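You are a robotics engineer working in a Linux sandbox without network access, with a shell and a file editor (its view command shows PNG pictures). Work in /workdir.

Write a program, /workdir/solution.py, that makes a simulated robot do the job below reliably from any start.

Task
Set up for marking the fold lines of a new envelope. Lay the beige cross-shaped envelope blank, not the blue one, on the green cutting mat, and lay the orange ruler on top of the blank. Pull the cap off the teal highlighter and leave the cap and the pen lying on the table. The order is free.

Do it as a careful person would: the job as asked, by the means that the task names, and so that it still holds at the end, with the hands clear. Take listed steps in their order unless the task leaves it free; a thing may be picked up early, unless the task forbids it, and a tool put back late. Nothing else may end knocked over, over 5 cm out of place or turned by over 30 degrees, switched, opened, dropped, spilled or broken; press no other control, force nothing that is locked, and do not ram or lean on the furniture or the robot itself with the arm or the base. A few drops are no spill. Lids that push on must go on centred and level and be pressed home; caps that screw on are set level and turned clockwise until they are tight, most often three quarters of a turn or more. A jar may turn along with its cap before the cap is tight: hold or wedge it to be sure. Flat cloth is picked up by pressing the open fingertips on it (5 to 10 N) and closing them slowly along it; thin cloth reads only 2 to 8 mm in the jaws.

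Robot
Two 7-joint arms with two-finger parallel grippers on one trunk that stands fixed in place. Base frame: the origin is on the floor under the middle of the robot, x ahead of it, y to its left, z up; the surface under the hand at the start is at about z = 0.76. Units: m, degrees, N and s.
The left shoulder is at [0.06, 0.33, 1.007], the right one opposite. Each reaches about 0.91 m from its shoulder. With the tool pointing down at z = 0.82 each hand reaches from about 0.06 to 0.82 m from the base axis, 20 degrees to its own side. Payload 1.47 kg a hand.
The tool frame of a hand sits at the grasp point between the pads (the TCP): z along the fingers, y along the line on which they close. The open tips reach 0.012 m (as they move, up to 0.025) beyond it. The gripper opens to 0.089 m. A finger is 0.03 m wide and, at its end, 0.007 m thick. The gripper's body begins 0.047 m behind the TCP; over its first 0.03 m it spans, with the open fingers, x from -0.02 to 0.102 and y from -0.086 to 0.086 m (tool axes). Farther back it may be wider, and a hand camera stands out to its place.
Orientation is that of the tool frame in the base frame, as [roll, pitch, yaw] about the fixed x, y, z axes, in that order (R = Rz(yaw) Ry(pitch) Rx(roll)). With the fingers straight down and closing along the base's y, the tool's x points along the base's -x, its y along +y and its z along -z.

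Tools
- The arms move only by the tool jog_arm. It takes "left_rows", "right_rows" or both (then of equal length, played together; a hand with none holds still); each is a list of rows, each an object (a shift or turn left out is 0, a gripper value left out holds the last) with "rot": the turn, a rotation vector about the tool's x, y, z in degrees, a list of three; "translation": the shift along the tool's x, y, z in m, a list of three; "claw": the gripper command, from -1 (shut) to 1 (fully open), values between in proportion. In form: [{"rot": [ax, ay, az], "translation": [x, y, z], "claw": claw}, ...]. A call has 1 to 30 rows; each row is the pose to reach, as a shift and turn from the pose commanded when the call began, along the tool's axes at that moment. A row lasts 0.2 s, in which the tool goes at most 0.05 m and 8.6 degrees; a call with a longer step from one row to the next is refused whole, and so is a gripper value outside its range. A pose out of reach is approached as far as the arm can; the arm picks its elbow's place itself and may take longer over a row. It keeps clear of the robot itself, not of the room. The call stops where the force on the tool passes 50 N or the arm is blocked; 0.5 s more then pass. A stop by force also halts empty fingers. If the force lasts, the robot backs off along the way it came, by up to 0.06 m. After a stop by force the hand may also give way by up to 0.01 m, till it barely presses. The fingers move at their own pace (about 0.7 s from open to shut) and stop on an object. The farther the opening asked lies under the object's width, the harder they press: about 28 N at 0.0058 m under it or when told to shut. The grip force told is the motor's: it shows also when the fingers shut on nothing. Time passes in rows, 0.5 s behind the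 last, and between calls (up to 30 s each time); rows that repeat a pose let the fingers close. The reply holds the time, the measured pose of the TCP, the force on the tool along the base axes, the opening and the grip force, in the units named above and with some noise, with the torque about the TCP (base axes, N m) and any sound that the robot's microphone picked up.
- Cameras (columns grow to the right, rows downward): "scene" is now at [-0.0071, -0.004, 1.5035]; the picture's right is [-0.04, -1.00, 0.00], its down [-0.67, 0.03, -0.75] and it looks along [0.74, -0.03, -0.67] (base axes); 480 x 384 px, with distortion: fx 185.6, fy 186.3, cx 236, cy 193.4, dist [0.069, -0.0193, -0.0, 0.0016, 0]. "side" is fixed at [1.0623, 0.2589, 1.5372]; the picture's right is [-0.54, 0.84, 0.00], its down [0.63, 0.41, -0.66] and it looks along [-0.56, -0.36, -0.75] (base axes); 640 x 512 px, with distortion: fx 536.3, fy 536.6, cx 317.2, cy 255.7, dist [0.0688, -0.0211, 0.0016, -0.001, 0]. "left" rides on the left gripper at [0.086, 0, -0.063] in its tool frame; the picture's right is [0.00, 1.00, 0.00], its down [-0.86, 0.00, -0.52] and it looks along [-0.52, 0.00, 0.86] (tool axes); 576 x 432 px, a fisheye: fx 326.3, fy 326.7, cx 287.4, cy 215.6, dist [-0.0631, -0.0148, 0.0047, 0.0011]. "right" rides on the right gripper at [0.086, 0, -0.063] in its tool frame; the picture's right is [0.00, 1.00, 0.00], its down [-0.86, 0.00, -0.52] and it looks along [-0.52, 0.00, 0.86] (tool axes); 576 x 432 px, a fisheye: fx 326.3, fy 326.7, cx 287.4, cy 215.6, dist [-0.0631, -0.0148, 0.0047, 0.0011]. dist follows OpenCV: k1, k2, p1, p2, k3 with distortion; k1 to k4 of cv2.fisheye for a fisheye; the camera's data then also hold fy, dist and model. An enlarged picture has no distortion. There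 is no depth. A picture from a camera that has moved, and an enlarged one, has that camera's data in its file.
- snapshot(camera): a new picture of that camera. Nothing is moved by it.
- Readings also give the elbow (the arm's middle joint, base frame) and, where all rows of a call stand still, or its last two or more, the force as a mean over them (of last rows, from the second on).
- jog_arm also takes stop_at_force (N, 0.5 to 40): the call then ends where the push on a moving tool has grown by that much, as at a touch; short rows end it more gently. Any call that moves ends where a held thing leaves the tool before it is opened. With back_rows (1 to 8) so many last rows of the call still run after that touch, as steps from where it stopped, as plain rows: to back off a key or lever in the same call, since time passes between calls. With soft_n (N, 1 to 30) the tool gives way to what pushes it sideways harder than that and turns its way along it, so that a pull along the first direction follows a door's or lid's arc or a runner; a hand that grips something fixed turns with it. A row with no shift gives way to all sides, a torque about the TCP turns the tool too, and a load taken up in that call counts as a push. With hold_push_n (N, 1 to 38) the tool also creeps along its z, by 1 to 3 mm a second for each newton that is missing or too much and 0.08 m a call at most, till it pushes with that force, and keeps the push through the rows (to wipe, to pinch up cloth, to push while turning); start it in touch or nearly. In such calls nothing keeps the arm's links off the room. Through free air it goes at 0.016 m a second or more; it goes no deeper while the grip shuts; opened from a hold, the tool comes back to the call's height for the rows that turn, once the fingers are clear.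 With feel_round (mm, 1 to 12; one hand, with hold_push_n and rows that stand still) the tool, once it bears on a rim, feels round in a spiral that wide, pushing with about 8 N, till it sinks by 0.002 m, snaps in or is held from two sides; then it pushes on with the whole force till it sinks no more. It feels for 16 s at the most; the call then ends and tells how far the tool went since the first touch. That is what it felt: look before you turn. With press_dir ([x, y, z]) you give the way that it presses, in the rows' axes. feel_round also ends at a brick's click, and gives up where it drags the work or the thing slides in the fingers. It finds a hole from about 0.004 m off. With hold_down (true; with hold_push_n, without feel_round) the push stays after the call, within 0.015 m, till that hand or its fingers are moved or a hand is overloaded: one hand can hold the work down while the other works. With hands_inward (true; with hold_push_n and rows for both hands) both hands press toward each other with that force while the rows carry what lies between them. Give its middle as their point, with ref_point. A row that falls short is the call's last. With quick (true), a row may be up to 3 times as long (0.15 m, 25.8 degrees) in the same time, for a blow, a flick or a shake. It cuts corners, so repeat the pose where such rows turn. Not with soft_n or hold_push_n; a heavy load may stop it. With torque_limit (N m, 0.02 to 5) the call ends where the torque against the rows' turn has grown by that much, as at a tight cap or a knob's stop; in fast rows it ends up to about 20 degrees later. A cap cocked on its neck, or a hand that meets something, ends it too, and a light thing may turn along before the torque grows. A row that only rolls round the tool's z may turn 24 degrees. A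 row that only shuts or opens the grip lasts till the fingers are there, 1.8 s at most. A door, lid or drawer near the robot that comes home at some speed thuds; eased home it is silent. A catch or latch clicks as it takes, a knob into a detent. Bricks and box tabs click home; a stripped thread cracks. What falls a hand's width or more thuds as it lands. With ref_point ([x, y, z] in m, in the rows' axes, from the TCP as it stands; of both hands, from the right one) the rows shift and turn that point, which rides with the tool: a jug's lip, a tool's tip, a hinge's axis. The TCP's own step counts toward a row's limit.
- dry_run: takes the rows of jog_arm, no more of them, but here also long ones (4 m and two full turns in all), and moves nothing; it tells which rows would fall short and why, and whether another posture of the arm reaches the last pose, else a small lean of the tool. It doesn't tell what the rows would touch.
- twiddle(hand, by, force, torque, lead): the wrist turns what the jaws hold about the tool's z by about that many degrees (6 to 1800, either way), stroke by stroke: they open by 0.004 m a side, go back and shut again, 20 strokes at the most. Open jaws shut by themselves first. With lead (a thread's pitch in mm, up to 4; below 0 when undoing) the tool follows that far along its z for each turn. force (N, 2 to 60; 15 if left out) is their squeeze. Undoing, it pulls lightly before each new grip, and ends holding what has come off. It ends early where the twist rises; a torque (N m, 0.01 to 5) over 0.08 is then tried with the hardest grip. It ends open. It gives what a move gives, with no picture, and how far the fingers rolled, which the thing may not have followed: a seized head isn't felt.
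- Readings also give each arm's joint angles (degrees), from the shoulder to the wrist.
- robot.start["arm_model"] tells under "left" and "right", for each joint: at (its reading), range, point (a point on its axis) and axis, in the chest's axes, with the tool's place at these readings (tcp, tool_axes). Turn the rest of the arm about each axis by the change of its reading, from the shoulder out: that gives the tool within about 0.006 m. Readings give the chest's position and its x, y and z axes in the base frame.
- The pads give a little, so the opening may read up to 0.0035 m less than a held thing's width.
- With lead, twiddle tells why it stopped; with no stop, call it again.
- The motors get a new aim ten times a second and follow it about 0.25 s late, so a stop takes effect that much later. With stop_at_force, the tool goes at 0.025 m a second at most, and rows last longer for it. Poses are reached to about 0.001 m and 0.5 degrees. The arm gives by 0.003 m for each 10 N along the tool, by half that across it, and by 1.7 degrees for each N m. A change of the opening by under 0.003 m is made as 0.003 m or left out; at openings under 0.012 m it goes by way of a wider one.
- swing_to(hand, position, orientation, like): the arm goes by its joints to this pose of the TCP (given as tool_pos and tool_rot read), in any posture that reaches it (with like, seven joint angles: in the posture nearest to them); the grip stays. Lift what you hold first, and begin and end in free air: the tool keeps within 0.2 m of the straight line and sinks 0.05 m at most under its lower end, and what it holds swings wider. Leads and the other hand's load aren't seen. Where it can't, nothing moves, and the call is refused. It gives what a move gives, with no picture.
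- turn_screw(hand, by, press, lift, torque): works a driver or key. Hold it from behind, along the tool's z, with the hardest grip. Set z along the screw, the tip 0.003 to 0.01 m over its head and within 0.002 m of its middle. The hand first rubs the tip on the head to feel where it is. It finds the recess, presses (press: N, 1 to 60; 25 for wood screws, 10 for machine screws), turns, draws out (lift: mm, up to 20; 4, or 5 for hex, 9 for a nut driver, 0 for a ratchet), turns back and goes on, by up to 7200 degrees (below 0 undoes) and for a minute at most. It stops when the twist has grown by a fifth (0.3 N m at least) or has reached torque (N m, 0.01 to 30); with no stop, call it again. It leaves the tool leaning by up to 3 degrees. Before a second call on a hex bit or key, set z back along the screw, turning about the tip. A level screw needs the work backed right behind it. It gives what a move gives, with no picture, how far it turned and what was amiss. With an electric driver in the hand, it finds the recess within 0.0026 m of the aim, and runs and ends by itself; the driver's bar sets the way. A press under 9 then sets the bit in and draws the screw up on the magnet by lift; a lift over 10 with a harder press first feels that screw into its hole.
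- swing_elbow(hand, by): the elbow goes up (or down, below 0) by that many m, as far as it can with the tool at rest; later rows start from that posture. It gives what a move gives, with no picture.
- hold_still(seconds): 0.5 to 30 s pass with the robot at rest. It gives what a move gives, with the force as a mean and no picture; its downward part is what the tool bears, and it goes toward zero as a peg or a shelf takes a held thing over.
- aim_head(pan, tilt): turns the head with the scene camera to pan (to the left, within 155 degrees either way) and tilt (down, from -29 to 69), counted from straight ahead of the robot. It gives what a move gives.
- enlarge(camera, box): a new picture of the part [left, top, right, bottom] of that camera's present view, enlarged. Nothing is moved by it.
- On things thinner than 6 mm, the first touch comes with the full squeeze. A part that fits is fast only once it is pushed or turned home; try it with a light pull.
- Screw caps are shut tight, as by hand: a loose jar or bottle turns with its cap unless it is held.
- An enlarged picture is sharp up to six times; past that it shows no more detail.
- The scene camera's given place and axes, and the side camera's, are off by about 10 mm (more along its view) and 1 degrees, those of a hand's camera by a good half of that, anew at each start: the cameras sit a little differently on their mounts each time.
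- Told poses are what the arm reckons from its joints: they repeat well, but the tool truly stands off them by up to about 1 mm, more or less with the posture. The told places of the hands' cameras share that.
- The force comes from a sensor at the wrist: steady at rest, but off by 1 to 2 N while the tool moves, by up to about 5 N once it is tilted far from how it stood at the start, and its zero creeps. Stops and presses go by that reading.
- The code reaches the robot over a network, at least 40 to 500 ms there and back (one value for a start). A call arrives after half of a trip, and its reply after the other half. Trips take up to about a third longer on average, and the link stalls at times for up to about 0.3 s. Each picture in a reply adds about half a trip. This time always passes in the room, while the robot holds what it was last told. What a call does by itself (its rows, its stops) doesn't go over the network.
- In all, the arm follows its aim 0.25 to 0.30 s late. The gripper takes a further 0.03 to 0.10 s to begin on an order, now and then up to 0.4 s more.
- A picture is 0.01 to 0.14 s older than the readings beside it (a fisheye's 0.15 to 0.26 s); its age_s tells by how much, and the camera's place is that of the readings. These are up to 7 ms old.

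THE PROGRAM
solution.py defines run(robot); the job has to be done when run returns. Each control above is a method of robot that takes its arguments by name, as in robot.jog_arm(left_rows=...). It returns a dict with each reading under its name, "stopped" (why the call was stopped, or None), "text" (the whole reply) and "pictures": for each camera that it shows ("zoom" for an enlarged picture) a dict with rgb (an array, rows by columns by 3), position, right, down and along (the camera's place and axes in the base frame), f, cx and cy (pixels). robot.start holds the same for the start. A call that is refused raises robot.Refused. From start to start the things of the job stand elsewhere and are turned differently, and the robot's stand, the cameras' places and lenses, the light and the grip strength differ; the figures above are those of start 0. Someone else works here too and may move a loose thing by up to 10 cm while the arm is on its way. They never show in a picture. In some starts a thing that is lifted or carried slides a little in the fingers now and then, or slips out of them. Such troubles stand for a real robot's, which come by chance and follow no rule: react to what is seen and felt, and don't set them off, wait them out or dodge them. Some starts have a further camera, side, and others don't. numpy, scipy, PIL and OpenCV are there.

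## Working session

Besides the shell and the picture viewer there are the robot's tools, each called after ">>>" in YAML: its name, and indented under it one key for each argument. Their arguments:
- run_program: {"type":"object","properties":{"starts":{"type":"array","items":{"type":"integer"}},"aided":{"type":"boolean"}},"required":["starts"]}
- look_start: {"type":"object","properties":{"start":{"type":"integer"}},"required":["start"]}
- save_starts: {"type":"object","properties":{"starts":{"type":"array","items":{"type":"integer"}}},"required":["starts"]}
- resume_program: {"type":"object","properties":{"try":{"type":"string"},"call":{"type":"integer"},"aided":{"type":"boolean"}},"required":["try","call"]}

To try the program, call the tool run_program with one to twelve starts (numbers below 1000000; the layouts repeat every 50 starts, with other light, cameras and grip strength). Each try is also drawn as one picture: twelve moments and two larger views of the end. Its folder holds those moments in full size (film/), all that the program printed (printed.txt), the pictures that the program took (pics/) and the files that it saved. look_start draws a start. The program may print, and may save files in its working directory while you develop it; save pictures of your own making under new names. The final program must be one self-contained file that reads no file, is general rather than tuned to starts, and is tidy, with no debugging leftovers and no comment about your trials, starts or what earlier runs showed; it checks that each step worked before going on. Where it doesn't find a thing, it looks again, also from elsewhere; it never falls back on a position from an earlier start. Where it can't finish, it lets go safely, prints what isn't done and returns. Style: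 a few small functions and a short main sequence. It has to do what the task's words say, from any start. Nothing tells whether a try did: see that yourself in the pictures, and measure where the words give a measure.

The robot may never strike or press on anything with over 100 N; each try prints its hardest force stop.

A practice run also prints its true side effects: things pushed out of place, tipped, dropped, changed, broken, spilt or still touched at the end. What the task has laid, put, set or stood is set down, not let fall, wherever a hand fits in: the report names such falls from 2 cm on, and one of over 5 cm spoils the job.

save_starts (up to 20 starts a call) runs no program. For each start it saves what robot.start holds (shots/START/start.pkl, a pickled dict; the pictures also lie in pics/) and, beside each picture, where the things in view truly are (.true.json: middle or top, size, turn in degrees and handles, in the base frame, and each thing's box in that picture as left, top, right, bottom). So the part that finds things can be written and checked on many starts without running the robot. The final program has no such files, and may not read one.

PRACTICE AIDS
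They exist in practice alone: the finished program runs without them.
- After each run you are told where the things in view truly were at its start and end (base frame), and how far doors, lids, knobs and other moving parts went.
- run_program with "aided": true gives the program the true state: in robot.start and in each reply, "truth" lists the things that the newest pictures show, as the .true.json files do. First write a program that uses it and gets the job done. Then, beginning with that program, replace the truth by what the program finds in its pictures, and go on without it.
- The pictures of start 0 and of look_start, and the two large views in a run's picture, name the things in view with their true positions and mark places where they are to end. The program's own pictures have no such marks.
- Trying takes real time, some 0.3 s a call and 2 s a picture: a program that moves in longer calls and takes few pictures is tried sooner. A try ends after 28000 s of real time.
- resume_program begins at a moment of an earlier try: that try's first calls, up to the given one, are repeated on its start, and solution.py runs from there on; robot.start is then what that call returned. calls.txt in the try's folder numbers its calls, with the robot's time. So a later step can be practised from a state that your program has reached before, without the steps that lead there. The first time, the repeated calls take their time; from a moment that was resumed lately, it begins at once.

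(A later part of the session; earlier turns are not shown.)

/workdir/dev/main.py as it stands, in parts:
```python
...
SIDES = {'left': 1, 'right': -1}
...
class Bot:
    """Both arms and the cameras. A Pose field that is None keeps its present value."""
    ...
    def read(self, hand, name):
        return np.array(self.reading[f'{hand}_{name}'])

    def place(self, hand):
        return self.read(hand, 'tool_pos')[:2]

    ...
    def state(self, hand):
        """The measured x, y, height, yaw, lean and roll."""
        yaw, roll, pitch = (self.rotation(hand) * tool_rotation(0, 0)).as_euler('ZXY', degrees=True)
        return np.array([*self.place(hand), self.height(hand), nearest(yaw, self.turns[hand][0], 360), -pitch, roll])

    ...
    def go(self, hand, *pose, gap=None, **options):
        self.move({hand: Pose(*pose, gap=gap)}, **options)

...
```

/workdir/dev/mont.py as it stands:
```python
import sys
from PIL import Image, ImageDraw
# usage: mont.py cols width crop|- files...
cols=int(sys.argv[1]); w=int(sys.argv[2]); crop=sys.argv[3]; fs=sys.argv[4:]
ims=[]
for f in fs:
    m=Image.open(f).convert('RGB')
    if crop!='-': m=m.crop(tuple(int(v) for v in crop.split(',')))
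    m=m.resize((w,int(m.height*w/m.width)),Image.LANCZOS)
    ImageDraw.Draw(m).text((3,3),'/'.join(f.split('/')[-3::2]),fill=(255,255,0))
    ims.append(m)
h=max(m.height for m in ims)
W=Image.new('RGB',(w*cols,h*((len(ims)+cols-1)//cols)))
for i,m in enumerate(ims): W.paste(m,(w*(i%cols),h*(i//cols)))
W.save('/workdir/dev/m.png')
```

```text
truly, at the end (base frame, m): envelope blank middle [0.459, -0.006, 0.763], its own corners [[0.316, 0.036, 0.763], [0.317, -0.05, 0.763], [0.608, -0.041, 0.763], [0.607, 0.032, 0.763]], 100% lying open; green mat top [0.455, -0.001, 0.762], turned 1.0 degrees; ruler middle [0.475, -0.006, 0.764], turned 180.0 degrees; highlighter middle [0.42, -0.31, 0.768], turned -88.0 degrees; finished envelope middle [0.617, -0.441, 0.761], its own corners [[0.505, -0.406, 0.76], [0.511, -0.492, 0.76], [0.594, -0.48, 0.761], [0.589, -0.406, 0.761]], 52% lying open; right table drawer middle [0.437, -0.37, 0.664], slid to 0.0 (shut 0.0, open 0.31); left table drawer middle [0.437, 0.37, 0.664], slid to 0.0 (shut 0.0, open 0.31); invitation card middle [0.62, -0.59, 0.76], its own corners [[0.573, -0.536, 0.76], [0.563, -0.633, 0.76], [0.666, -0.644, 0.76], [0.677, -0.547, 0.76]], 100% lying open; highlighter cap middle [0.415, -0.184, 0.769], turned 92.0 degrees; letter middle [0.66, 0.5, 0.76], its own corners [[0.551, 0.543, 0.76], [0.56, 0.438, 0.76], [0.769, 0.457, 0.76], [0.76, 0.561, 0.76]], 100% lying open; glue nozzle middle [0.733, -0.34, 0.935], turned to 0.0 degrees (shut 0.0, open 180.0); blank paper label middle [0.63, -0.7, 0.76], its own corners [[0.597, -0.712, 0.76], [0.656, -0.723, 0.76], [0.662, -0.688, 0.76], [0.603, -0.678, 0.76]], 100% lying open; glue bottle middle [0.733, -0.34, 0.842], turned -90.0 degrees
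truly, parts that move: glue nozzle turns from 0 (shut) to 180 (open) degrees: 0 at the start, 0 to 0 on the way, 0 at the end; right table drawer slides from 0 (shut) to 310 (open) mm: 0 at the start, 0 to 0 on the way, 0 at the end; left table drawer slides from 0 (shut) to 310 (open) mm: 0 at the start, 0 to 0 on the way, 0 at the end
Setback while laying the blank on the mat: the blank has moved
Setback while pulling the cap off the highlighter: stopped in row 7 (right hand): the held thing left the tool; the commanded pose is now the measured one
All done.

start 229: the program ran to its end; ended at 161 s after 81 calls; force stops 0; side effects: none; picture: runs/044_start229/film.png
truly, at the start (base frame, m): envelope blank middle [0.504, 0.267, 0.761], its own corners [[0.375, 0.338, 0.76], [0.357, 0.254, 0.76], [0.642, 0.2, 0.765], [0.657, 0.272, 0.765]], 100% lying open; green mat top [0.5, 0.0, 0.762], turned 0.0 degrees; ruler middle [0.807, -0.082, 0.761], turned 7.0 degrees; highlighter middle [0.47, -0.23, 0.768], turned -89.0 degrees; glue nozzle middle [0.783, -0.34, 0.935], turned to 0.0 degrees (shut 0.0, open 180.0); finished envelope middle [0.667, -0.441, 0.761], its own corners [[0.555, -0.406, 0.76], [0.561, -0.492, 0.76], [0.644, -0.48, 0.761], [0.639, -0.406, 0.761]], 52% lying open; glue bottle middle [0.783, -0.34, 0.842], turned -90.0 degrees; highlighter cap middle [0.469, -0.183, 0.769], turned 91.0 degrees; cutting mat middle [0.5, 0.0, 0.761], turned 0.0 degrees; right table drawer middle [0.487, -0.37, 0.664], slid to 0.0 (shut 0.0, open 0.31); invitation card middle [0.67, -0.59, 0.76], its own corners [[0.623, -0.536, 0.76], [0.613, -0.633, 0.76], [0.716, -0.644, 0.76], [0.727, -0.547, 0.76]], 100% lying open; bone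 folder middle [0.875, -0.375, 0.763], turned -8.0 degrees; long thin paper wedge middle [0.747, 0.169, 0.76], its own corners [[0.703, 0.192, 0.76], [0.699, 0.179, 0.76], [0.794, 0.151, 0.76], [0.793, 0.155, 0.76]], 100% lying open; long wide paper wedge middle [0.76, 0.176, 0.76], its own corners [[0.716, 0.208, 0.761], [0.703, 0.194, 0.76], [0.81, 0.151, 0.761], [0.716, 0.208, 0.761]], 100% lying open; pencil middle [0.89, -0.432, 0.764], turned -4.0 degrees; paper scrap middle [0.779, 0.192, 0.76], its own corners [[0.772, 0.196, 0.76], [0.764, 0.187, 0.76], [0.79, 0.193, 0.76], [0.79, 0.193, 0.76]], 100% lying open
truly, at the end (base frame, m): envelope blank middle [0.497, 0.0, 0.763], its own corners [[0.356, 0.046, 0.763], [0.354, -0.04, 0.763], [0.645, -0.039, 0.763], [0.646, 0.035, 0.763]], 100% lying open; green mat top [0.5, 0.0, 0.762], turned 0.0 degrees; ruler middle [0.506, 0.008, 0.764], turned 1.0 degrees; highlighter middle [0.477, -0.31, 0.768], turned -88.0 degrees; left table drawer middle [0.487, 0.37, 0.664], slid to 0.0 (shut 0.0, open 0.31); right table drawer middle [0.487, -0.37, 0.664], slid to 0.0 (shut 0.0, open 0.31); finished envelope middle [0.667, -0.441, 0.761], its own corners [[0.555, -0.406, 0.76], [0.561, -0.492, 0.76], [0.644, -0.48, 0.761], [0.639, -0.406, 0.761]], 52% lying open; highlighter cap middle [0.474, -0.183, 0.769], turned 92.0 degrees; invitation card middle [0.67, -0.59, 0.76], its own corners [[0.623, -0.536, 0.76], [0.613, -0.633, 0.76], [0.716, -0.644, 0.76], [0.727, -0.547, 0.76]], 100% lying open; letter middle [0.71, 0.5, 0.76], its own corners [[0.601, 0.543, 0.76], [0.61, 0.438, 0.76], [0.819, 0.457, 0.76], [0.81, 0.561, 0.76]], 100% lying open
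truly, parts that move: glue nozzle turns from 0 (shut) to 180 (open) degrees: 0 at the start, 0 to 0 on the way, 0 at the end; right table drawer slides from 0 (shut) to 310 (open) mm: 0 at the start, 0 to 0 on the way, 0 at the end; left table drawer slides from 0 (shut) to 310 (open) mm: 0 at the start, 0 to 0 on the way, 0 at the end; ink pad lid turns from 0 (shut) to 125 (open) degrees: -0 at the start, -0 to -0 on the way, -0 at the end
All done.

start 230: the program ran to its end; ended at 166 s after 81 calls; force stops 0; side effects: none; picture: runs/044_start230/film.png
truly, at the start (base frame, m): envelope blank middle [0.454, 0.367, 0.761], its own corners [[0.325, 0.438, 0.76], [0.307, 0.354, 0.76], [0.592, 0.3, 0.765], [0.607, 0.372, 0.765]], 100% lying open; green mat top [0.45, 0.101, 0.762], turned 0.0 degrees; ruler middle [0.683, 0.074, 0.761], turned 52.0 degrees; highlighter middle [0.42, -0.13, 0.768], turned -89.0 degrees; highlighter cap middle [0.419, -0.083, 0.769], turned 91.0 degrees; glue nozzle middle [0.733, -0.24, 0.935], turned to 0.0 degrees (shut 0.0, open 180.0); cutting mat middle [0.45, 0.1, 0.761], turned 0.0 degrees; finished envelope middle [0.617, -0.341, 0.761], its own corners [[0.505, -0.306, 0.76], [0.511, -0.392, 0.76], [0.594, -0.38, 0.761], [0.589, -0.306, 0.761]], 52% lying open; right table drawer middle [0.437, -0.27, 0.664], slid to 0.0 (shut 0.0, open 0.31); glue bottle middle [0.733, -0.24, 0.842], turned -90.0 degrees; long thin paper wedge middle [0.697, 0.269, 0.76], its own corners [[0.653, 0.292, 0.76], [0.649, 0.279, 0.76], [0.744, 0.251, 0.76], [0.743, 0.255, 0.76]], 100% lying open; long wide paper wedge middle [0.71, 0.276, 0.76], its own corners [[0.666, 0.308, 0.761], [0.653, 0.294, 0.76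], [0.76, 0.251, 0.761], [0.666, 0.308, 0.761]], 100% lying open; invitation card middle [0.62, -0.49, 0.76], its own corners [[0.573, -0.436, 0.76], [0.563, -0.533, 0.76], [0.666, -0.544, 0.76], [0.677, -0.447, 0.76]], 100% lying open
truly, at the end (base frame, m): envelope blank middle [0.445, 0.101, 0.763], its own corners [[0.303, 0.144, 0.763], [0.304, 0.057, 0.763], [0.594, 0.065, 0.763], [0.594, 0.138, 0.763]], 100% lying open; green mat top [0.45, 0.101, 0.762], turned 0.0 degrees; ruler middle [0.456, 0.094, 0.764], turned 1.0 degrees; highlighter middle [0.417, -0.21, 0.768], turned -92.0 degrees; left table drawer middle [0.437, 0.47, 0.664], slid to 0.0 (shut 0.0, open 0.31); invitation card middle [0.62, -0.49, 0.76], its own corners [[0.573, -0.436, 0.76], [0.563, -0.533, 0.76], [0.666, -0.544, 0.76], [0.677, -0.447, 0.76]], 100% lying open; finished envelope middle [0.617, -0.341, 0.761], its own corners [[0.505, -0.306, 0.76], [0.511, -0.392, 0.76], [0.594, -0.38, 0.761], [0.589, -0.306, 0.761]], 52% lying open; blank paper label middle [0.63, -0.6, 0.76], its own corners [[0.597, -0.612, 0.76], [0.656, -0.623, 0.76], [0.662, -0.588, 0.76], [0.603, -0.578, 0.76]], 100% lying open; letter middle [0.66, 0.6, 0.76], its own corners [[0.551, 0.643, 0.76], [0.56, 0.538, 0.76], [0.769, 0.557, 0.76], [0.76, 0.661, 0.76]], 100% lying open; right table drawer middle [0.437, -0.27, 0.664], slid to 0.0 (shut 0.0, open 0.31); glue nozzle middle [0.733, -0.24, 0.935], turned to 0.0 degrees (shut 0.0, open 180.0)
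truly, parts that move: glue nozzle turns from 0 (shut) to 180 (open) degrees: 0 at the start, 0 to 0 on the way, 0 at the end; right table drawer slides from 0 (shut) to 310 (open) mm: 0 at the start, 0 to 0 on the way, 0 at the end; left table drawer slides from 0 (shut) to 310 (open) mm: 0 at the start, 0 to 0 on the way, 0 at the end
All done.

start 231: the program ran to its end; ended at 147 s after 88 calls; force stops 0; side effects: none; picture: runs/044_start231/film.png
truly, at the start (base frame, m): envelope blank middle [0.454, 0.317, 0.761], its own corners [[0.325, 0.388, 0.76], [0.307, 0.304, 0.76], [0.592, 0.25, 0.765], [0.607, 0.322, 0.765]], 100% lying open; green mat top [0.45, 0.051, 0.762], turned 0.0 degrees; ruler middle [0.696, -0.037, 0.761], turned 35.0 degrees; highlighter middle [0.42, -0.18, 0.768], turned -89.0 degrees; highlighter cap middle [0.419, -0.133, 0.769], turned 91.0 degrees; cutting mat middle [0.45, 0.05, 0.761], turned 0.0 degrees; glue nozzle middle [0.733, -0.29, 0.935], turned to 0.0 degrees (shut 0.0, open 180.0); right table drawer middle [0.437, -0.32, 0.664], slid to 0.0 (shut 0.0, open 0.31); glue bottle middle [0.733, -0.29, 0.842], turned -90.0 degrees; finished envelope middle [0.617, -0.391, 0.761], its own corners [[0.505, -0.356, 0.76], [0.511, -0.442, 0.76], [0.594, -0.43, 0.761], [0.589, -0.356, 0.761]], 52% lying open; long thin paper wedge middle [0.697, 0.219, 0.76], its own corners [[0.653, 0.242, 0.76], [0.649, 0.229, 0.76], [0.744, 0.201, 0.76], [0.743, 0.205, 0.76]], 100% lying open; long wide paper wedge middle [0.71, 0.226, 0.76], its own corners [[0.666, 0.258, 0.761], [0.653, 0.244, 0.76], [0.76, 0.201, 0.761], [0.666, 0.258, 0.761]], 100% lying open; paper scrap middle [0.729, 0.242, 0.76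], its own corners [[0.722, 0.246, 0.76], [0.714, 0.237, 0.76], [0.74, 0.243, 0.76], [0.74, 0.243, 0.76]], 100% lying open; paper scrap middle [0.731, 0.222, 0.76], its own corners [[0.725, 0.226, 0.76], [0.725, 0.226, 0.76], [0.733, 0.217, 0.76], [0.733, 0.228, 0.76]], 100% lying open; paper strip middle [0.731, 0.234, 0.76], its own corners [[0.703, 0.234, 0.76], [0.703, 0.234, 0.76], [0.754, 0.234, 0.76], [0.738, 0.241, 0.76]], 100% lying open; paper strip middle [0.736, 0.266, 0.76], its own corners [[0.716, 0.283, 0.76], [0.743, 0.242, 0.76], [0.758, 0.251, 0.76], [0.727, 0.289, 0.76]], 100% lying open
truly, at the end (base frame, m): envelope blank middle [0.449, 0.054, 0.763], its own corners [[0.307, 0.096, 0.763], [0.307, 0.01, 0.763], [0.598, 0.018, 0.763], [0.598, 0.091, 0.763]], 100% lying open; green mat top [0.45, 0.051, 0.762], turned 0.0 degrees; ruler middle [0.461, 0.043, 0.764], turned -1.0 degrees; highlighter middle [0.425, -0.26, 0.768], turned -87.0 degrees; left table drawer middle [0.437, 0.42, 0.664], slid to 0.0 (shut 0.0, open 0.31); invitation card middle [0.62, -0.54, 0.76], its own corners [[0.573, -0.486, 0.76], [0.563, -0.583, 0.76], [0.666, -0.594, 0.76], [0.677, -0.497, 0.76]], 100% lying open; finished envelope middle [0.617, -0.391, 0.761], its own corners [[0.505, -0.356, 0.76], [0.511, -0.442, 0.76], [0.594, -0.43, 0.761], [0.589, -0.356, 0.761]], 52% lying open; right table drawer middle [0.437, -0.32, 0.664], slid to 0.0 (shut 0.0, open 0.31); letter middle [0.66, 0.55, 0.76], its own corners [[0.551, 0.593, 0.76], [0.56, 0.488, 0.76], [0.769, 0.507, 0.76], [0.76, 0.611, 0.76]], 100% lying open; blank paper label middle [0.63, -0.65, 0.76], its own corners [[0.597, -0.662, 0.76], [0.656, -0.673, 0.76], [0.662, -0.638, 0.76], [0.603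, -0.628, 0.76]], 100% lying open; glue nozzle middle [0.733, -0.29, 0.935], turned to 0.0 degrees (shut 0.0, open 180.0); highlighter cap middle [0.418, -0.133, 0.769], turned 94.0 degrees
truly, parts that move: glue nozzle turns from 0 (shut) to 180 (open) degrees: 0 at the start, 0 to 0 on the way, 0 at the end; right table drawer slides from 0 (shut) to 310 (open) mm: 0 at the start, 0 to 0 on the way, 0 at the end; left table drawer slides from 0 (shut) to 310 (open) mm: 0 at the start, 0 to 0 on the way, 0 at the end
All done.

start 232: the program ran to its end; ended at 166 s after 103 calls; force stops 0; side effects: none; picture: runs/044_start232/film.png
truly, at the start (base frame, m): envelope blank middle [0.454, 0.367, 0.761], its own corners [[0.324, 0.438, 0.76], [0.307, 0.354, 0.76], [0.592, 0.3, 0.765], [0.607, 0.372, 0.765]], 100% lying open; green mat top [0.45, 0.101, 0.762], turned 0.0 degrees; ruler middle [0.702, 0.0, 0.761], turned 124.0 degrees; highlighter middle [0.42, -0.13, 0.768], turned -89.0 degrees; cutting mat middle [0.45, 0.1, 0.761], turned 0.0 degrees; long thin paper wedge middle [0.697, 0.269, 0.76], its own corners [[0.653, 0.292, 0.76], [0.649, 0.279, 0.76], [0.744, 0.251, 0.76], [0.743, 0.255, 0.76]], 100% lying open; long wide paper wedge middle [0.71, 0.276, 0.76], its own corners [[0.666, 0.308, 0.761], [0.653, 0.294, 0.76], [0.76, 0.251, 0.761], [0.666, 0.308, 0.761]], 100% lying open; highlighter cap middle [0.419, -0.083, 0.769], turned 91.0 degrees; paper scrap middle [0.729, 0.292, 0.76], its own corners [[0.722, 0.296, 0.76], [0.714, 0.287, 0.76], [0.74, 0.293, 0.76], [0.74, 0.294, 0.76]], 100% lying open; paper strip middle [0.731, 0.284, 0.76], its own corners [[0.703, 0.284, 0.76], [0.703, 0.284, 0.76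], [0.754, 0.284, 0.76], [0.738, 0.291, 0.76]], 100% lying open; paper strip middle [0.736, 0.316, 0.76], its own corners [[0.716, 0.333, 0.76], [0.743, 0.292, 0.76], [0.758, 0.301, 0.76], [0.727, 0.339, 0.76]], 100% lying open; paper scrap middle [0.758, 0.272, 0.76], its own corners [[0.747, 0.274, 0.76], [0.753, 0.267, 0.76], [0.753, 0.267, 0.76], [0.766, 0.274, 0.76]], 100% lying open; short paper wedge middle [0.772, 0.285, 0.76], its own corners [[0.754, 0.298, 0.76], [0.742, 0.287, 0.761], [0.796, 0.277, 0.761], [0.754, 0.298, 0.76]], 100% lying open; paper strip middle [0.779, 0.255, 0.76], its own corners [[0.762, 0.261, 0.76], [0.76, 0.251, 0.76], [0.796, 0.252, 0.76], [0.796, 0.257, 0.76]], 100% lying open; glue nozzle middle [0.733, -0.24, 0.935], turned to 0.0 degrees (shut 0.0, open 180.0); chrysanthemum spray middle [0.716, 0.376, 0.782], turned -90.0 degrees
truly, at the end (base frame, m): envelope blank middle [0.447, 0.1, 0.763], its own corners [[0.305, 0.143, 0.763], [0.305, 0.056, 0.763], [0.595, 0.063, 0.763], [0.595, 0.137, 0.763]], 100% lying open; green mat top [0.45, 0.101, 0.762], turned 0.0 degrees; ruler middle [0.452, 0.113, 0.764], turned 154.0 degrees; highlighter middle [0.422, -0.21, 0.768], turned -89.0 degrees; left table drawer middle [0.437, 0.47, 0.664], slid to 0.0 (shut 0.0, open 0.31); invitation card middle [0.62, -0.49, 0.76], its own corners [[0.573, -0.436, 0.76], [0.563, -0.533, 0.76], [0.667, -0.544, 0.76], [0.677, -0.447, 0.76]], 100% lying open; finished envelope middle [0.618, -0.341, 0.761], its own corners [[0.505, -0.306, 0.76], [0.511, -0.392, 0.76], [0.595, -0.38, 0.761], [0.589, -0.306, 0.761]], 52% lying open; blank paper label middle [0.63, -0.6, 0.76], its own corners [[0.597, -0.612, 0.76], [0.657, -0.622, 0.76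], [0.663, -0.588, 0.76], [0.603, -0.578, 0.76]], 100% lying open; letter middle [0.66, 0.6, 0.76], its own corners [[0.551, 0.643, 0.76], [0.56, 0.539, 0.76], [0.769, 0.557, 0.76], [0.76, 0.661, 0.76]], 100% lying open; right table drawer middle [0.437, -0.27, 0.664], slid to 0.0 (shut 0.0, open 0.31); glue nozzle middle [0.733, -0.24, 0.935], turned to 0.0 degrees (shut 0.0, open 180.0)
truly, parts that move: glue nozzle turns from 0 (shut) to 180 (open) degrees: 0 at the start, 0 to 0 on the way, 0 at the end; left table drawer slides from 0 (shut) to 310 (open) mm: 0 at the start, 0 to 0 on the way, 0 at the end; right table drawer slides from 0 (shut) to 310 (open) mm: 0 at the start, 0 to 0 on the way, 0 at the end; ink pad lid turns from 0 (shut) to 125 (open) degrees: -0 at the start, -0 to -0 on the way, -0 at the end
Setback while laying the ruler on the blank: stopped in row 4 (left hand): the held thing left the tool; the commanded pose is now the measured one
Setback while laying the ruler on the blank: stopped in row 10 (left hand): the held thing left the tool; the commanded pose is now the measured one
All done.

start 233: the program ran to its end; ended at 162 s after 82 calls; force stops 0; side effects: none; picture: runs/044_start233/film.png
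truly, at the start (base frame, m): envelope blank middle [0.454, 0.267, 0.761], its own corners [[0.325, 0.338, 0.76], [0.307, 0.254, 0.76], [0.592, 0.2, 0.765], [0.607, 0.272, 0.765]], 100% lying open; green mat top [0.45, 0.001, 0.762], turned 0.0 degrees; ruler middle [0.615, -0.16, 0.761], turned 6.0 degrees; highlighter middle [0.42, -0.23, 0.768], turned -89.0 degrees; glue nozzle middle [0.733, -0.34, 0.935], turned to 0.0 degrees (shut 0.0, open 180.0); cutting mat middle [0.45, 0.0, 0.761], turned 0.0 degrees; highlighter cap middle [0.419, -0.183, 0.769], turned 91.0 degrees; glue bottle middle [0.733, -0.34, 0.842], turned -90.0 degrees; finished envelope middle [0.617, -0.441, 0.761], its own corners [[0.505, -0.406, 0.76], [0.511, -0.492, 0.76], [0.594, -0.48, 0.761], [0.589, -0.406, 0.761]], 52% lying open; right table drawer middle [0.437, -0.37, 0.664], slid to 0.0 (shut 0.0, open 0.31); invitation card middle [0.62, -0.59, 0.76], its own corners [[0.573, -0.536, 0.76], [0.563, -0.633, 0.76], [0.666, -0.644, 0.76], [0.677, -0.547, 0.76]], 100% lying open; bone folder middle [0.825, -0.375, 0.763], turned -8.0 degrees; long thin paper wedge middle [0.697, 0.169, 0.76], its own corners [[0.653, 0.192, 0.76], [0.649, 0.179, 0.76], [0.744, 0.151, 0.76], [0.743, 0.155, 0.76]], 100% lying open; long wide paper wedge middle [0.71, 0.176, 0.76], its own corners [[0.666, 0.208, 0.761], [0.653, 0.194, 0.76], [0.76, 0.151, 0.761], [0.666, 0.208, 0.761]], 100% lying open; pencil middle [0.84, -0.432, 0.764], turned -4.0 degrees
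truly, at the end (base frame, m): envelope blank middle [0.446, -0.003, 0.763], its own corners [[0.304, 0.039, 0.763], [0.304, -0.047, 0.763], [0.594, -0.04, 0.763], [0.594, 0.034, 0.763]], 100% lying open; green mat top [0.45, 0.001, 0.762], turned 0.0 degrees; ruler middle [0.444, 0.005, 0.764], turned 0.0 degrees; highlighter middle [0.427, -0.309, 0.768], turned -87.0 degrees; finished envelope middle [0.617, -0.441, 0.761], its own corners [[0.505, -0.406, 0.76], [0.511, -0.492, 0.76], [0.594, -0.48, 0.761], [0.589, -0.406, 0.761]], 52% lying open; right table drawer middle [0.437, -0.37, 0.664], slid to 0.0 (shut 0.0, open 0.31); left table drawer middle [0.437, 0.37, 0.664], slid to 0.0 (shut 0.0, open 0.31); invitation card middle [0.62, -0.59, 0.76], its own corners [[0.573, -0.536, 0.76], [0.563, -0.633, 0.76], [0.666, -0.644, 0.76], [0.677, -0.547, 0.76]], 100% lying open; letter middle [0.66, 0.5, 0.76], its own corners [[0.551, 0.543, 0.76], [0.56, 0.438, 0.76], [0.769, 0.457, 0.76], [0.76, 0.561, 0.76]], 100% lying open; highlighter cap middle [0.423, -0.182, 0.769], turned 93.0 degrees; glue nozzle middle [0.733, -0.34, 0.935], turned to 0.0 degrees (shut 0.0, open 180.0); blank paper label middle [0.63, -0.7, 0.76], its own corners [[0.597, -0.712, 0.76], [0.656, -0.723, 0.76], [0.662, -0.688, 0.76], [0.603, -0.678, 0.76]], 100% lying open; glue bottle middle [0.733, -0.34, 0.842], turned -90.0 degrees
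truly, parts that move: glue nozzle turns from 0 (shut) to 180 (open) degrees: 0 at the start, 0 to 0 on the way, 0 at the end; right table drawer slides from 0 (shut) to 310 (open) mm: 0 at the start, 0 to 0 on the way, 0 at the end; left table drawer slides from 0 (shut) to 310 (open) mm: 0 at the start, 0 to 0 on the way, 0 at the end
All done.

start 234: the program ran to its end; ended at 185 s after 91 calls; force stops 0; side effects: none; picture: runs/044_start234/film.png
truly, at the start (base frame, m): envelope blank middle [0.454, 0.317, 0.761], its own corners [[0.325, 0.388, 0.76], [0.307, 0.304, 0.76], [0.592, 0.25, 0.765], [0.607, 0.322, 0.765]], 100% lying open; green mat top [0.45, 0.051, 0.762], turned 0.0 degrees; ruler middle [0.741, -0.023, 0.761], turned -94.0 degrees; highlighter middle [0.42, -0.18, 0.768], turned -89.0 degrees; highlighter cap middle [0.419, -0.133, 0.769], turned 91.0 degrees; cutting mat middle [0.45, 0.05, 0.761], turned 0.0 degrees; glue nozzle middle [0.733, -0.29, 0.935], turned to 0.0 degrees (shut 0.0, open 180.0); long thin paper wedge middle [0.697, 0.219, 0.76], its own corners [[0.653, 0.242, 0.76], [0.649, 0.229, 0.76], [0.744, 0.201, 0.76], [0.743, 0.205, 0.76]], 100% lying open; long wide paper wedge middle [0.71, 0.226, 0.76], its own corners [[0.666, 0.258, 0.761], [0.653, 0.244, 0.76], [0.76, 0.201, 0.761], [0.666, 0.258, 0.761]], 100% lying open; glue bottle middle [0.733, -0.29, 0.842], turned -90.0 degrees; finished envelope middle [0.617, -0.391, 0.761], its own corners [[0.505, -0.356, 0.76], [0.511, -0.442, 0.76], [0.594, -0.43, 0.761], [0.589, -0.356, 0.761]], 52% lying open; right table drawer middle [0.437, -0.32, 0.664], slid to 0.0 (shut 0.0, open 0.31); paper scrap middle [0.729, 0.242, 0.76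], its own corners [[0.722, 0.246, 0.76], [0.714, 0.237, 0.76], [0.74, 0.243, 0.76], [0.74, 0.243, 0.76]], 100% lying open; paper scrap middle [0.731, 0.222, 0.76], its own corners [[0.725, 0.226, 0.76], [0.725, 0.226, 0.76], [0.733, 0.217, 0.76], [0.733, 0.228, 0.76]], 100% lying open; paper strip middle [0.731, 0.234, 0.76], its own corners [[0.703, 0.234, 0.76], [0.703, 0.234, 0.76], [0.754, 0.234, 0.76], [0.738, 0.241, 0.76]], 100% lying open; paper strip middle [0.736, 0.266, 0.76], its own corners [[0.716, 0.283, 0.76], [0.743, 0.242, 0.76], [0.758, 0.251, 0.76], [0.727, 0.289, 0.76]], 100% lying open
truly, at the end (base frame, m): envelope blank middle [0.442, 0.051, 0.763], its own corners [[0.3, 0.092, 0.763], [0.301, 0.006, 0.763], [0.591, 0.015, 0.763], [0.591, 0.089, 0.763]], 100% lying open; green mat top [0.45, 0.05, 0.762], turned 0.0 degrees; ruler middle [0.451, 0.055, 0.764], turned -179.0 degrees; highlighter middle [0.424, -0.259, 0.768], turned -88.0 degrees; left table drawer middle [0.437, 0.42, 0.664], slid to 0.0 (shut 0.0, open 0.31); invitation card middle [0.62, -0.54, 0.76], its own corners [[0.573, -0.486, 0.76], [0.563, -0.583, 0.76], [0.666, -0.594, 0.76], [0.677, -0.497, 0.76]], 100% lying open; finished envelope middle [0.617, -0.391, 0.761], its own corners [[0.505, -0.356, 0.76], [0.511, -0.442, 0.76], [0.594, -0.43, 0.761], [0.589, -0.356, 0.761]], 52% lying open; right table drawer middle [0.437, -0.32, 0.664], slid to 0.0 (shut 0.0, open 0.31); letter middle [0.66, 0.55, 0.76], its own corners [[0.551, 0.593, 0.76], [0.56, 0.488, 0.76], [0.769, 0.507, 0.76], [0.76, 0.611, 0.76]], 100% lying open; blank paper label middle [0.63, -0.65, 0.76], its own corners [[0.597, -0.662, 0.76], [0.656, -0.673, 0.76], [0.662, -0.638, 0.76], [0.603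, -0.628, 0.76]], 100% lying open; glue nozzle middle [0.733, -0.29, 0.935], turned to 0.0 degrees (shut 0.0, open 180.0); highlighter cap middle [0.421, -0.133, 0.769], turned 92.0 degrees
truly, parts that move: glue nozzle turns from 0 (shut) to 180 (open) degrees: 0 at the start, 0 to 0 on the way, 0 at the end; right table drawer slides from 0 (shut) to 310 (open) mm: 0 at the start, 0 to 0 on the way, 0 at the end; left table drawer slides from 0 (shut) to 310 (open) mm: 0 at the start, 0 to 0 on the way, 0 at the end
All done.
```

```bash
cd /workdir; python dev/mont.py 5 320 50,50,400,350 runs/044_start224/pics/*_zoom.png; cp dev/m.png dev/m2.png;  python dev/mont.py 5 320 50,50,400,350 runs/044_start228/pics/*_zoom.png
```

```text
(no output)
```

View /workdir/dev/m2.png

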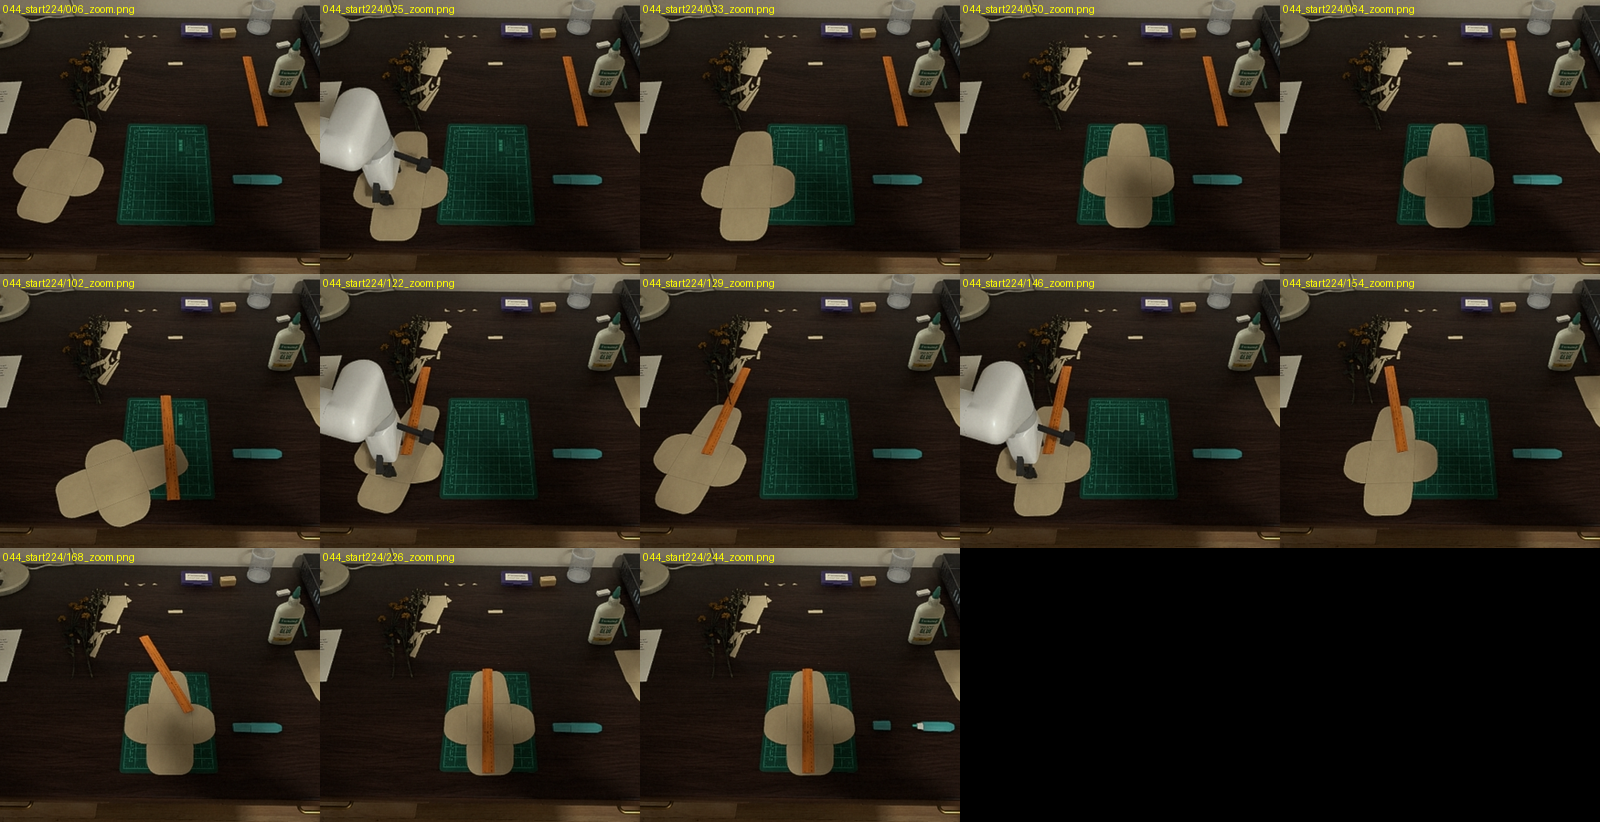

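View /workdir/dev/m.png

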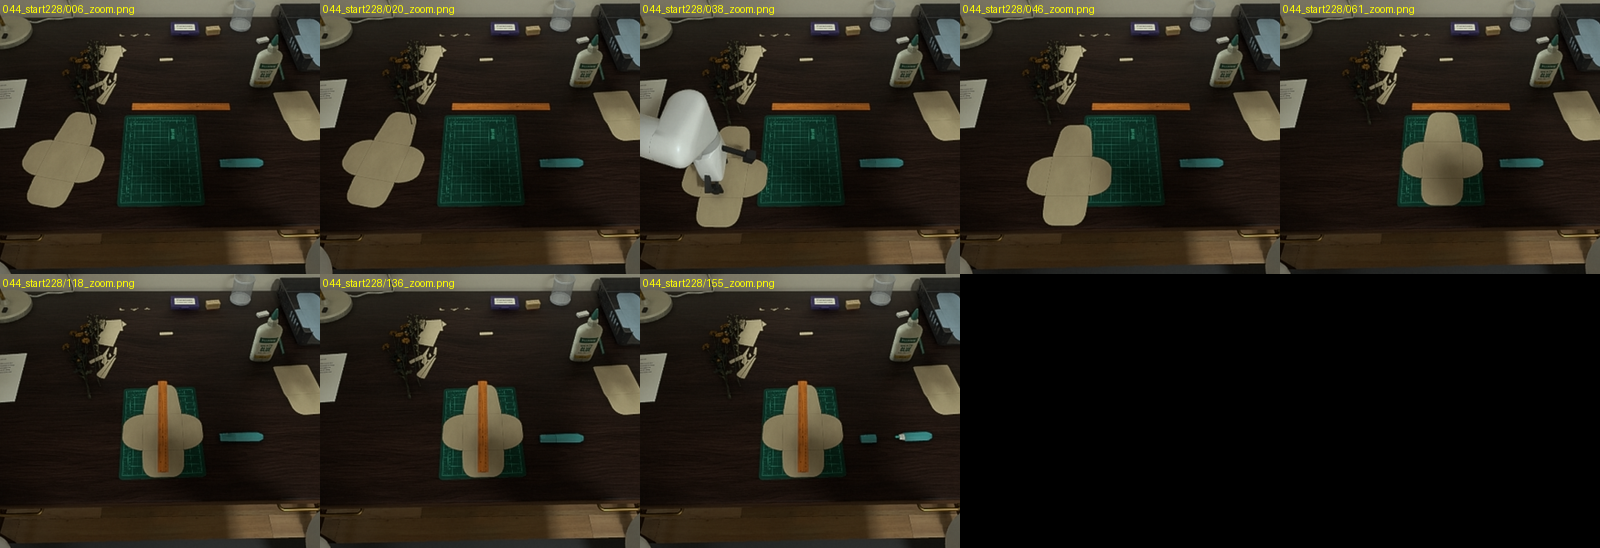

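```bash
cd /workdir; ls runs/044_start224/pics | grep png | tr '\n' ' '; ls runs/044_start224/film; sed -n 46,86p runs/044_start224/calls.txt | tr '\n' ';'; python dev/mont.py 3 520 - $(ls runs/044_start224/pics/*.png | awk -F/ '{n=substr($4,1,3)+0; if(n>64 && n<102) print}') runs/044_start224/film/0[345]*.png
```

```text
000_left.png 000_right.png 000_scene.png 000_side.png 006_zoom.png 009_left.png 013_left.png 017_left.png 025_zoom.png 033_zoom.png 037_left.png 041_left.png 050_zoom.png 054_right.png 058_right.png 064_zoom.png 068_right.png 072_right.png 093_right.png 102_zoom.png 105_left.png 109_left.png 112_left.png 122_zoom.png 129_zoom.png 131_left.png 135_left.png 138_left.png 146_zoom.png 154_zoom.png 157_left.png 161_left.png 168_zoom.png 171_right.png 174_right.png 217_right.png 226_zoom.png 229_left.png 230_right.png 244_zoom.png 00_0s.png
01_23s.png
02_41s.png
03_64s.png
04_83s.png
05_107s.png
06_127s.png
07_163s.png
08_192s.png
09_241s.png
10_283s.png
11_338s.png
46 77.5 s jog_arm;47 79.9 s jog_arm;48 82.7 s jog_arm;49 84.0 s aim_head;50 84.2 s enlarge;51 88.8 s jog_arm;52 91.1 s jog_arm;53 91.3 s snapshot;54 93.5 s jog_arm;55 95.6 s jog_arm;56 95.9 s snapshot;57 97.4 s jog_arm;58 98.8 s jog_arm;59 100.1 s jog_arm;60 101.5 s jog_arm;61 103.0 s jog_arm;62 104.9 s jog_arm;63 106.0 s jog_arm;64 107.5 s jog_arm;65 108.6 s jog_arm;66 110.2 s jog_arm;67 111.4 s jog_arm;68 112.7 s jog_arm;69 114.3 s jog_arm;70 119.7 s jog_arm;71 120.8 s jog_arm;72 122.0 s jog_arm;73 122.2 s snapshot;74 124.1 s jog_arm;75 125.1 s jog_arm;76 127.5 s jog_arm;77 131.0 s jog_arm;78 133.1 s swing_to;79 134.3 s aim_head;80 134.6 s enlarge;81 140.0 s jog_arm;82 140.9 s jog_arm;83 141.2 s snapshot;84 143.1 s jog_arm;85 144.7 s jog_arm;86 145.0 s snapshot;
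```

View /workdir/dev/m.png

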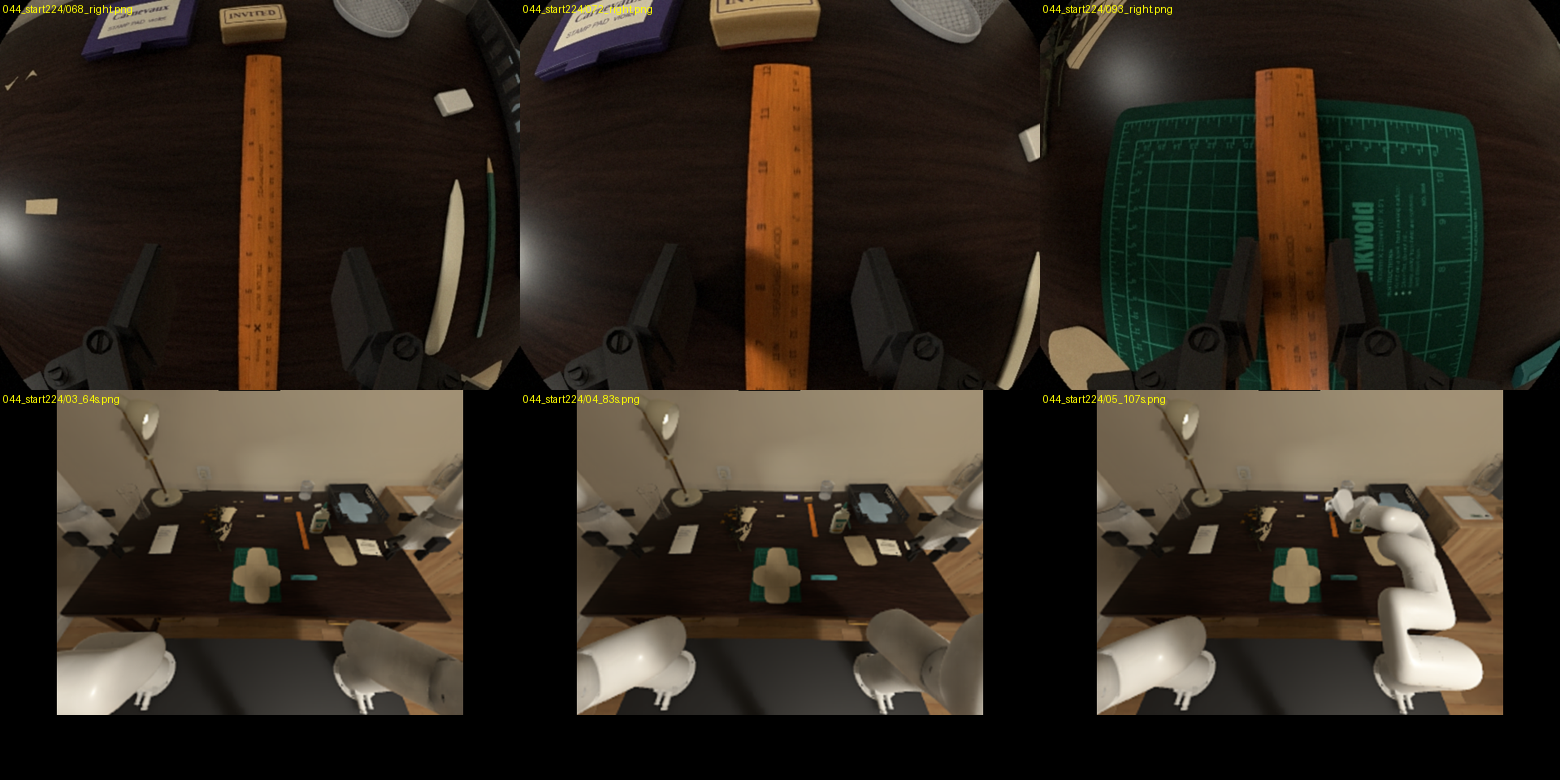

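```bash
cd /workdir; for n in 068 072 093; do python - <<E
import json,numpy as np
d=json.load(open('runs/044_start224/pics/${n}_right.json'))
print('$n',{k:(np.round(v,3).tolist() if isinstance(v,list) else v) for k,v in d.items() if k in('position','right','down','along')})
E
done; cat dev/dbg.py | head -70
```

```text
068 {'position': [0.853, -0.218, 0.963], 'right': [-0.0, -1.0, -0.004], 'down': [-0.988, 0.001, -0.154], 'along': [0.154, 0.004, -0.988]}
072 {'position': [0.914, -0.219, 0.888], 'right': [-0.001, -1.0, -0.003], 'down': [-0.988, 0.001, -0.155], 'along': [0.155, 0.002, -0.988]}
093 {'position': [0.526, -0.003, 0.906], 'right': [0.004, -1.0, 0.002], 'down': [-0.988, -0.004, -0.156], 'along': [0.156, -0.002, -0.988]}


_run, _locate, _survey, _land, _pinch = run, Bot.locate, survey, Bot.land, pinch_ruler
class Spy:
    def __init__(s, r): s.r = r; s.truth = []; s.start = r.start; s.Refused = r.Refused
    def __getattr__(s, k):
        f = getattr(s.r, k)
        def g(**kw):
            a = f(**kw)
            if a.get('truth') and k in ('snapshot', 'enlarge'): s.truth = a['truth']
            return a
        return g
def _true(bot, kind):
    T = {t['name']: t for t in bot.robot.truth}
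    try:
        if kind == 'mat': return np.array(T['green mat']['top'][:2])
        if kind == 'ruler': return np.array(T['ruler']['centre'][:2])
        if kind == 'blank': return np.array(T['envelope blank']['centre'][:2])
        p = T['highlighter']; return np.array(p['centre'][:2]) - .0085 * heading(p['yaw'])
    except KeyError: return None
mm = lambda v: np.round(np.array(v) * 1000).astype(int).tolist()
def locate(self, hands, thing):
    out = []
    for h in hands:
        s = _locate(self, [h], thing); t = _true(self, thing.kind); out.append(s)
        print(' %s%s' % (thing.kind[0], mm(s)), end='' if t is None else 'e%s' % mm(thing.centre + s - t))
    return np.mean(out, 0)
Bot.locate = locate
def survey(bot):
    s = _survey(bot)
    print('\nt%d' % bot.reading['time_s'], *['%s%d,%d,%d' % (t.kind[0], *mm(t.centre), round(t.yaw)) if t else None for t in list(s[:3]) + (s.pen or [None])])
    return s
def land(self, thing, goals):
    print('  land', {h[0]: (mm(g.place - thing.centre), round(g.yaw), g.lean) for h, g in goals.items()}, end='')
    return _land(self, thing, goals)
Bot.land = land
def pinch_ruler(bot, hand, p):
    t = bot.reading['time_s']; _pinch(bot, hand, p); print(' pinch %.0fs' % (bot.reading['time_s'] - t), bot.read(hand, 'finger_force'), end='')
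def run(robot): _run(Spy(robot))
ATTEMPTS = 5
_init = Bot.__init__
def init(self, robot):
    _init(self, robot)
    if robot.start['time_s'] > 1: self.turns = {h: (180.0 * s, 0.0) for h, s in SIDES.items()}
Bot.__init__ = init
```

```bash
cd /workdir; cat > dev/r1.py <<'E'

def run(robot):
    bot = Bot(robot)
    bot.turns = {h: (180.0 * s, 0.0) for h, s in SIDES.items()}
    hand = 'right'
    bot.turns[hand] = tuple(bot.state(hand)[3:5])
    print(np.round(bot.state(hand), 3), bot.read(hand, 'opening'), bot.read(hand, 'finger_force'))
    a = bot.place(hand); b = np.array([0.50, 0.036])
    for s in np.linspace(0, 1, 9):
        if s: bot.go(hand, a + s * (b - a), step=0.02)
        r = robot.enlarge(camera='side', box=[160, 100, 480, 356])
        T = {t['name']: t for t in r.get('truth', [])}
        print(np.round(bot.state(hand), 3), bot.read(hand, 'force'), [(k, np.round(T[k]['centre'], 3).tolist()) for k in ('ruler', 'envelope blank') if k in T])
    print(T.get('ruler'))
E
cat dev/main.py dev/r1.py > solution.py
```

```text
(no output)
```

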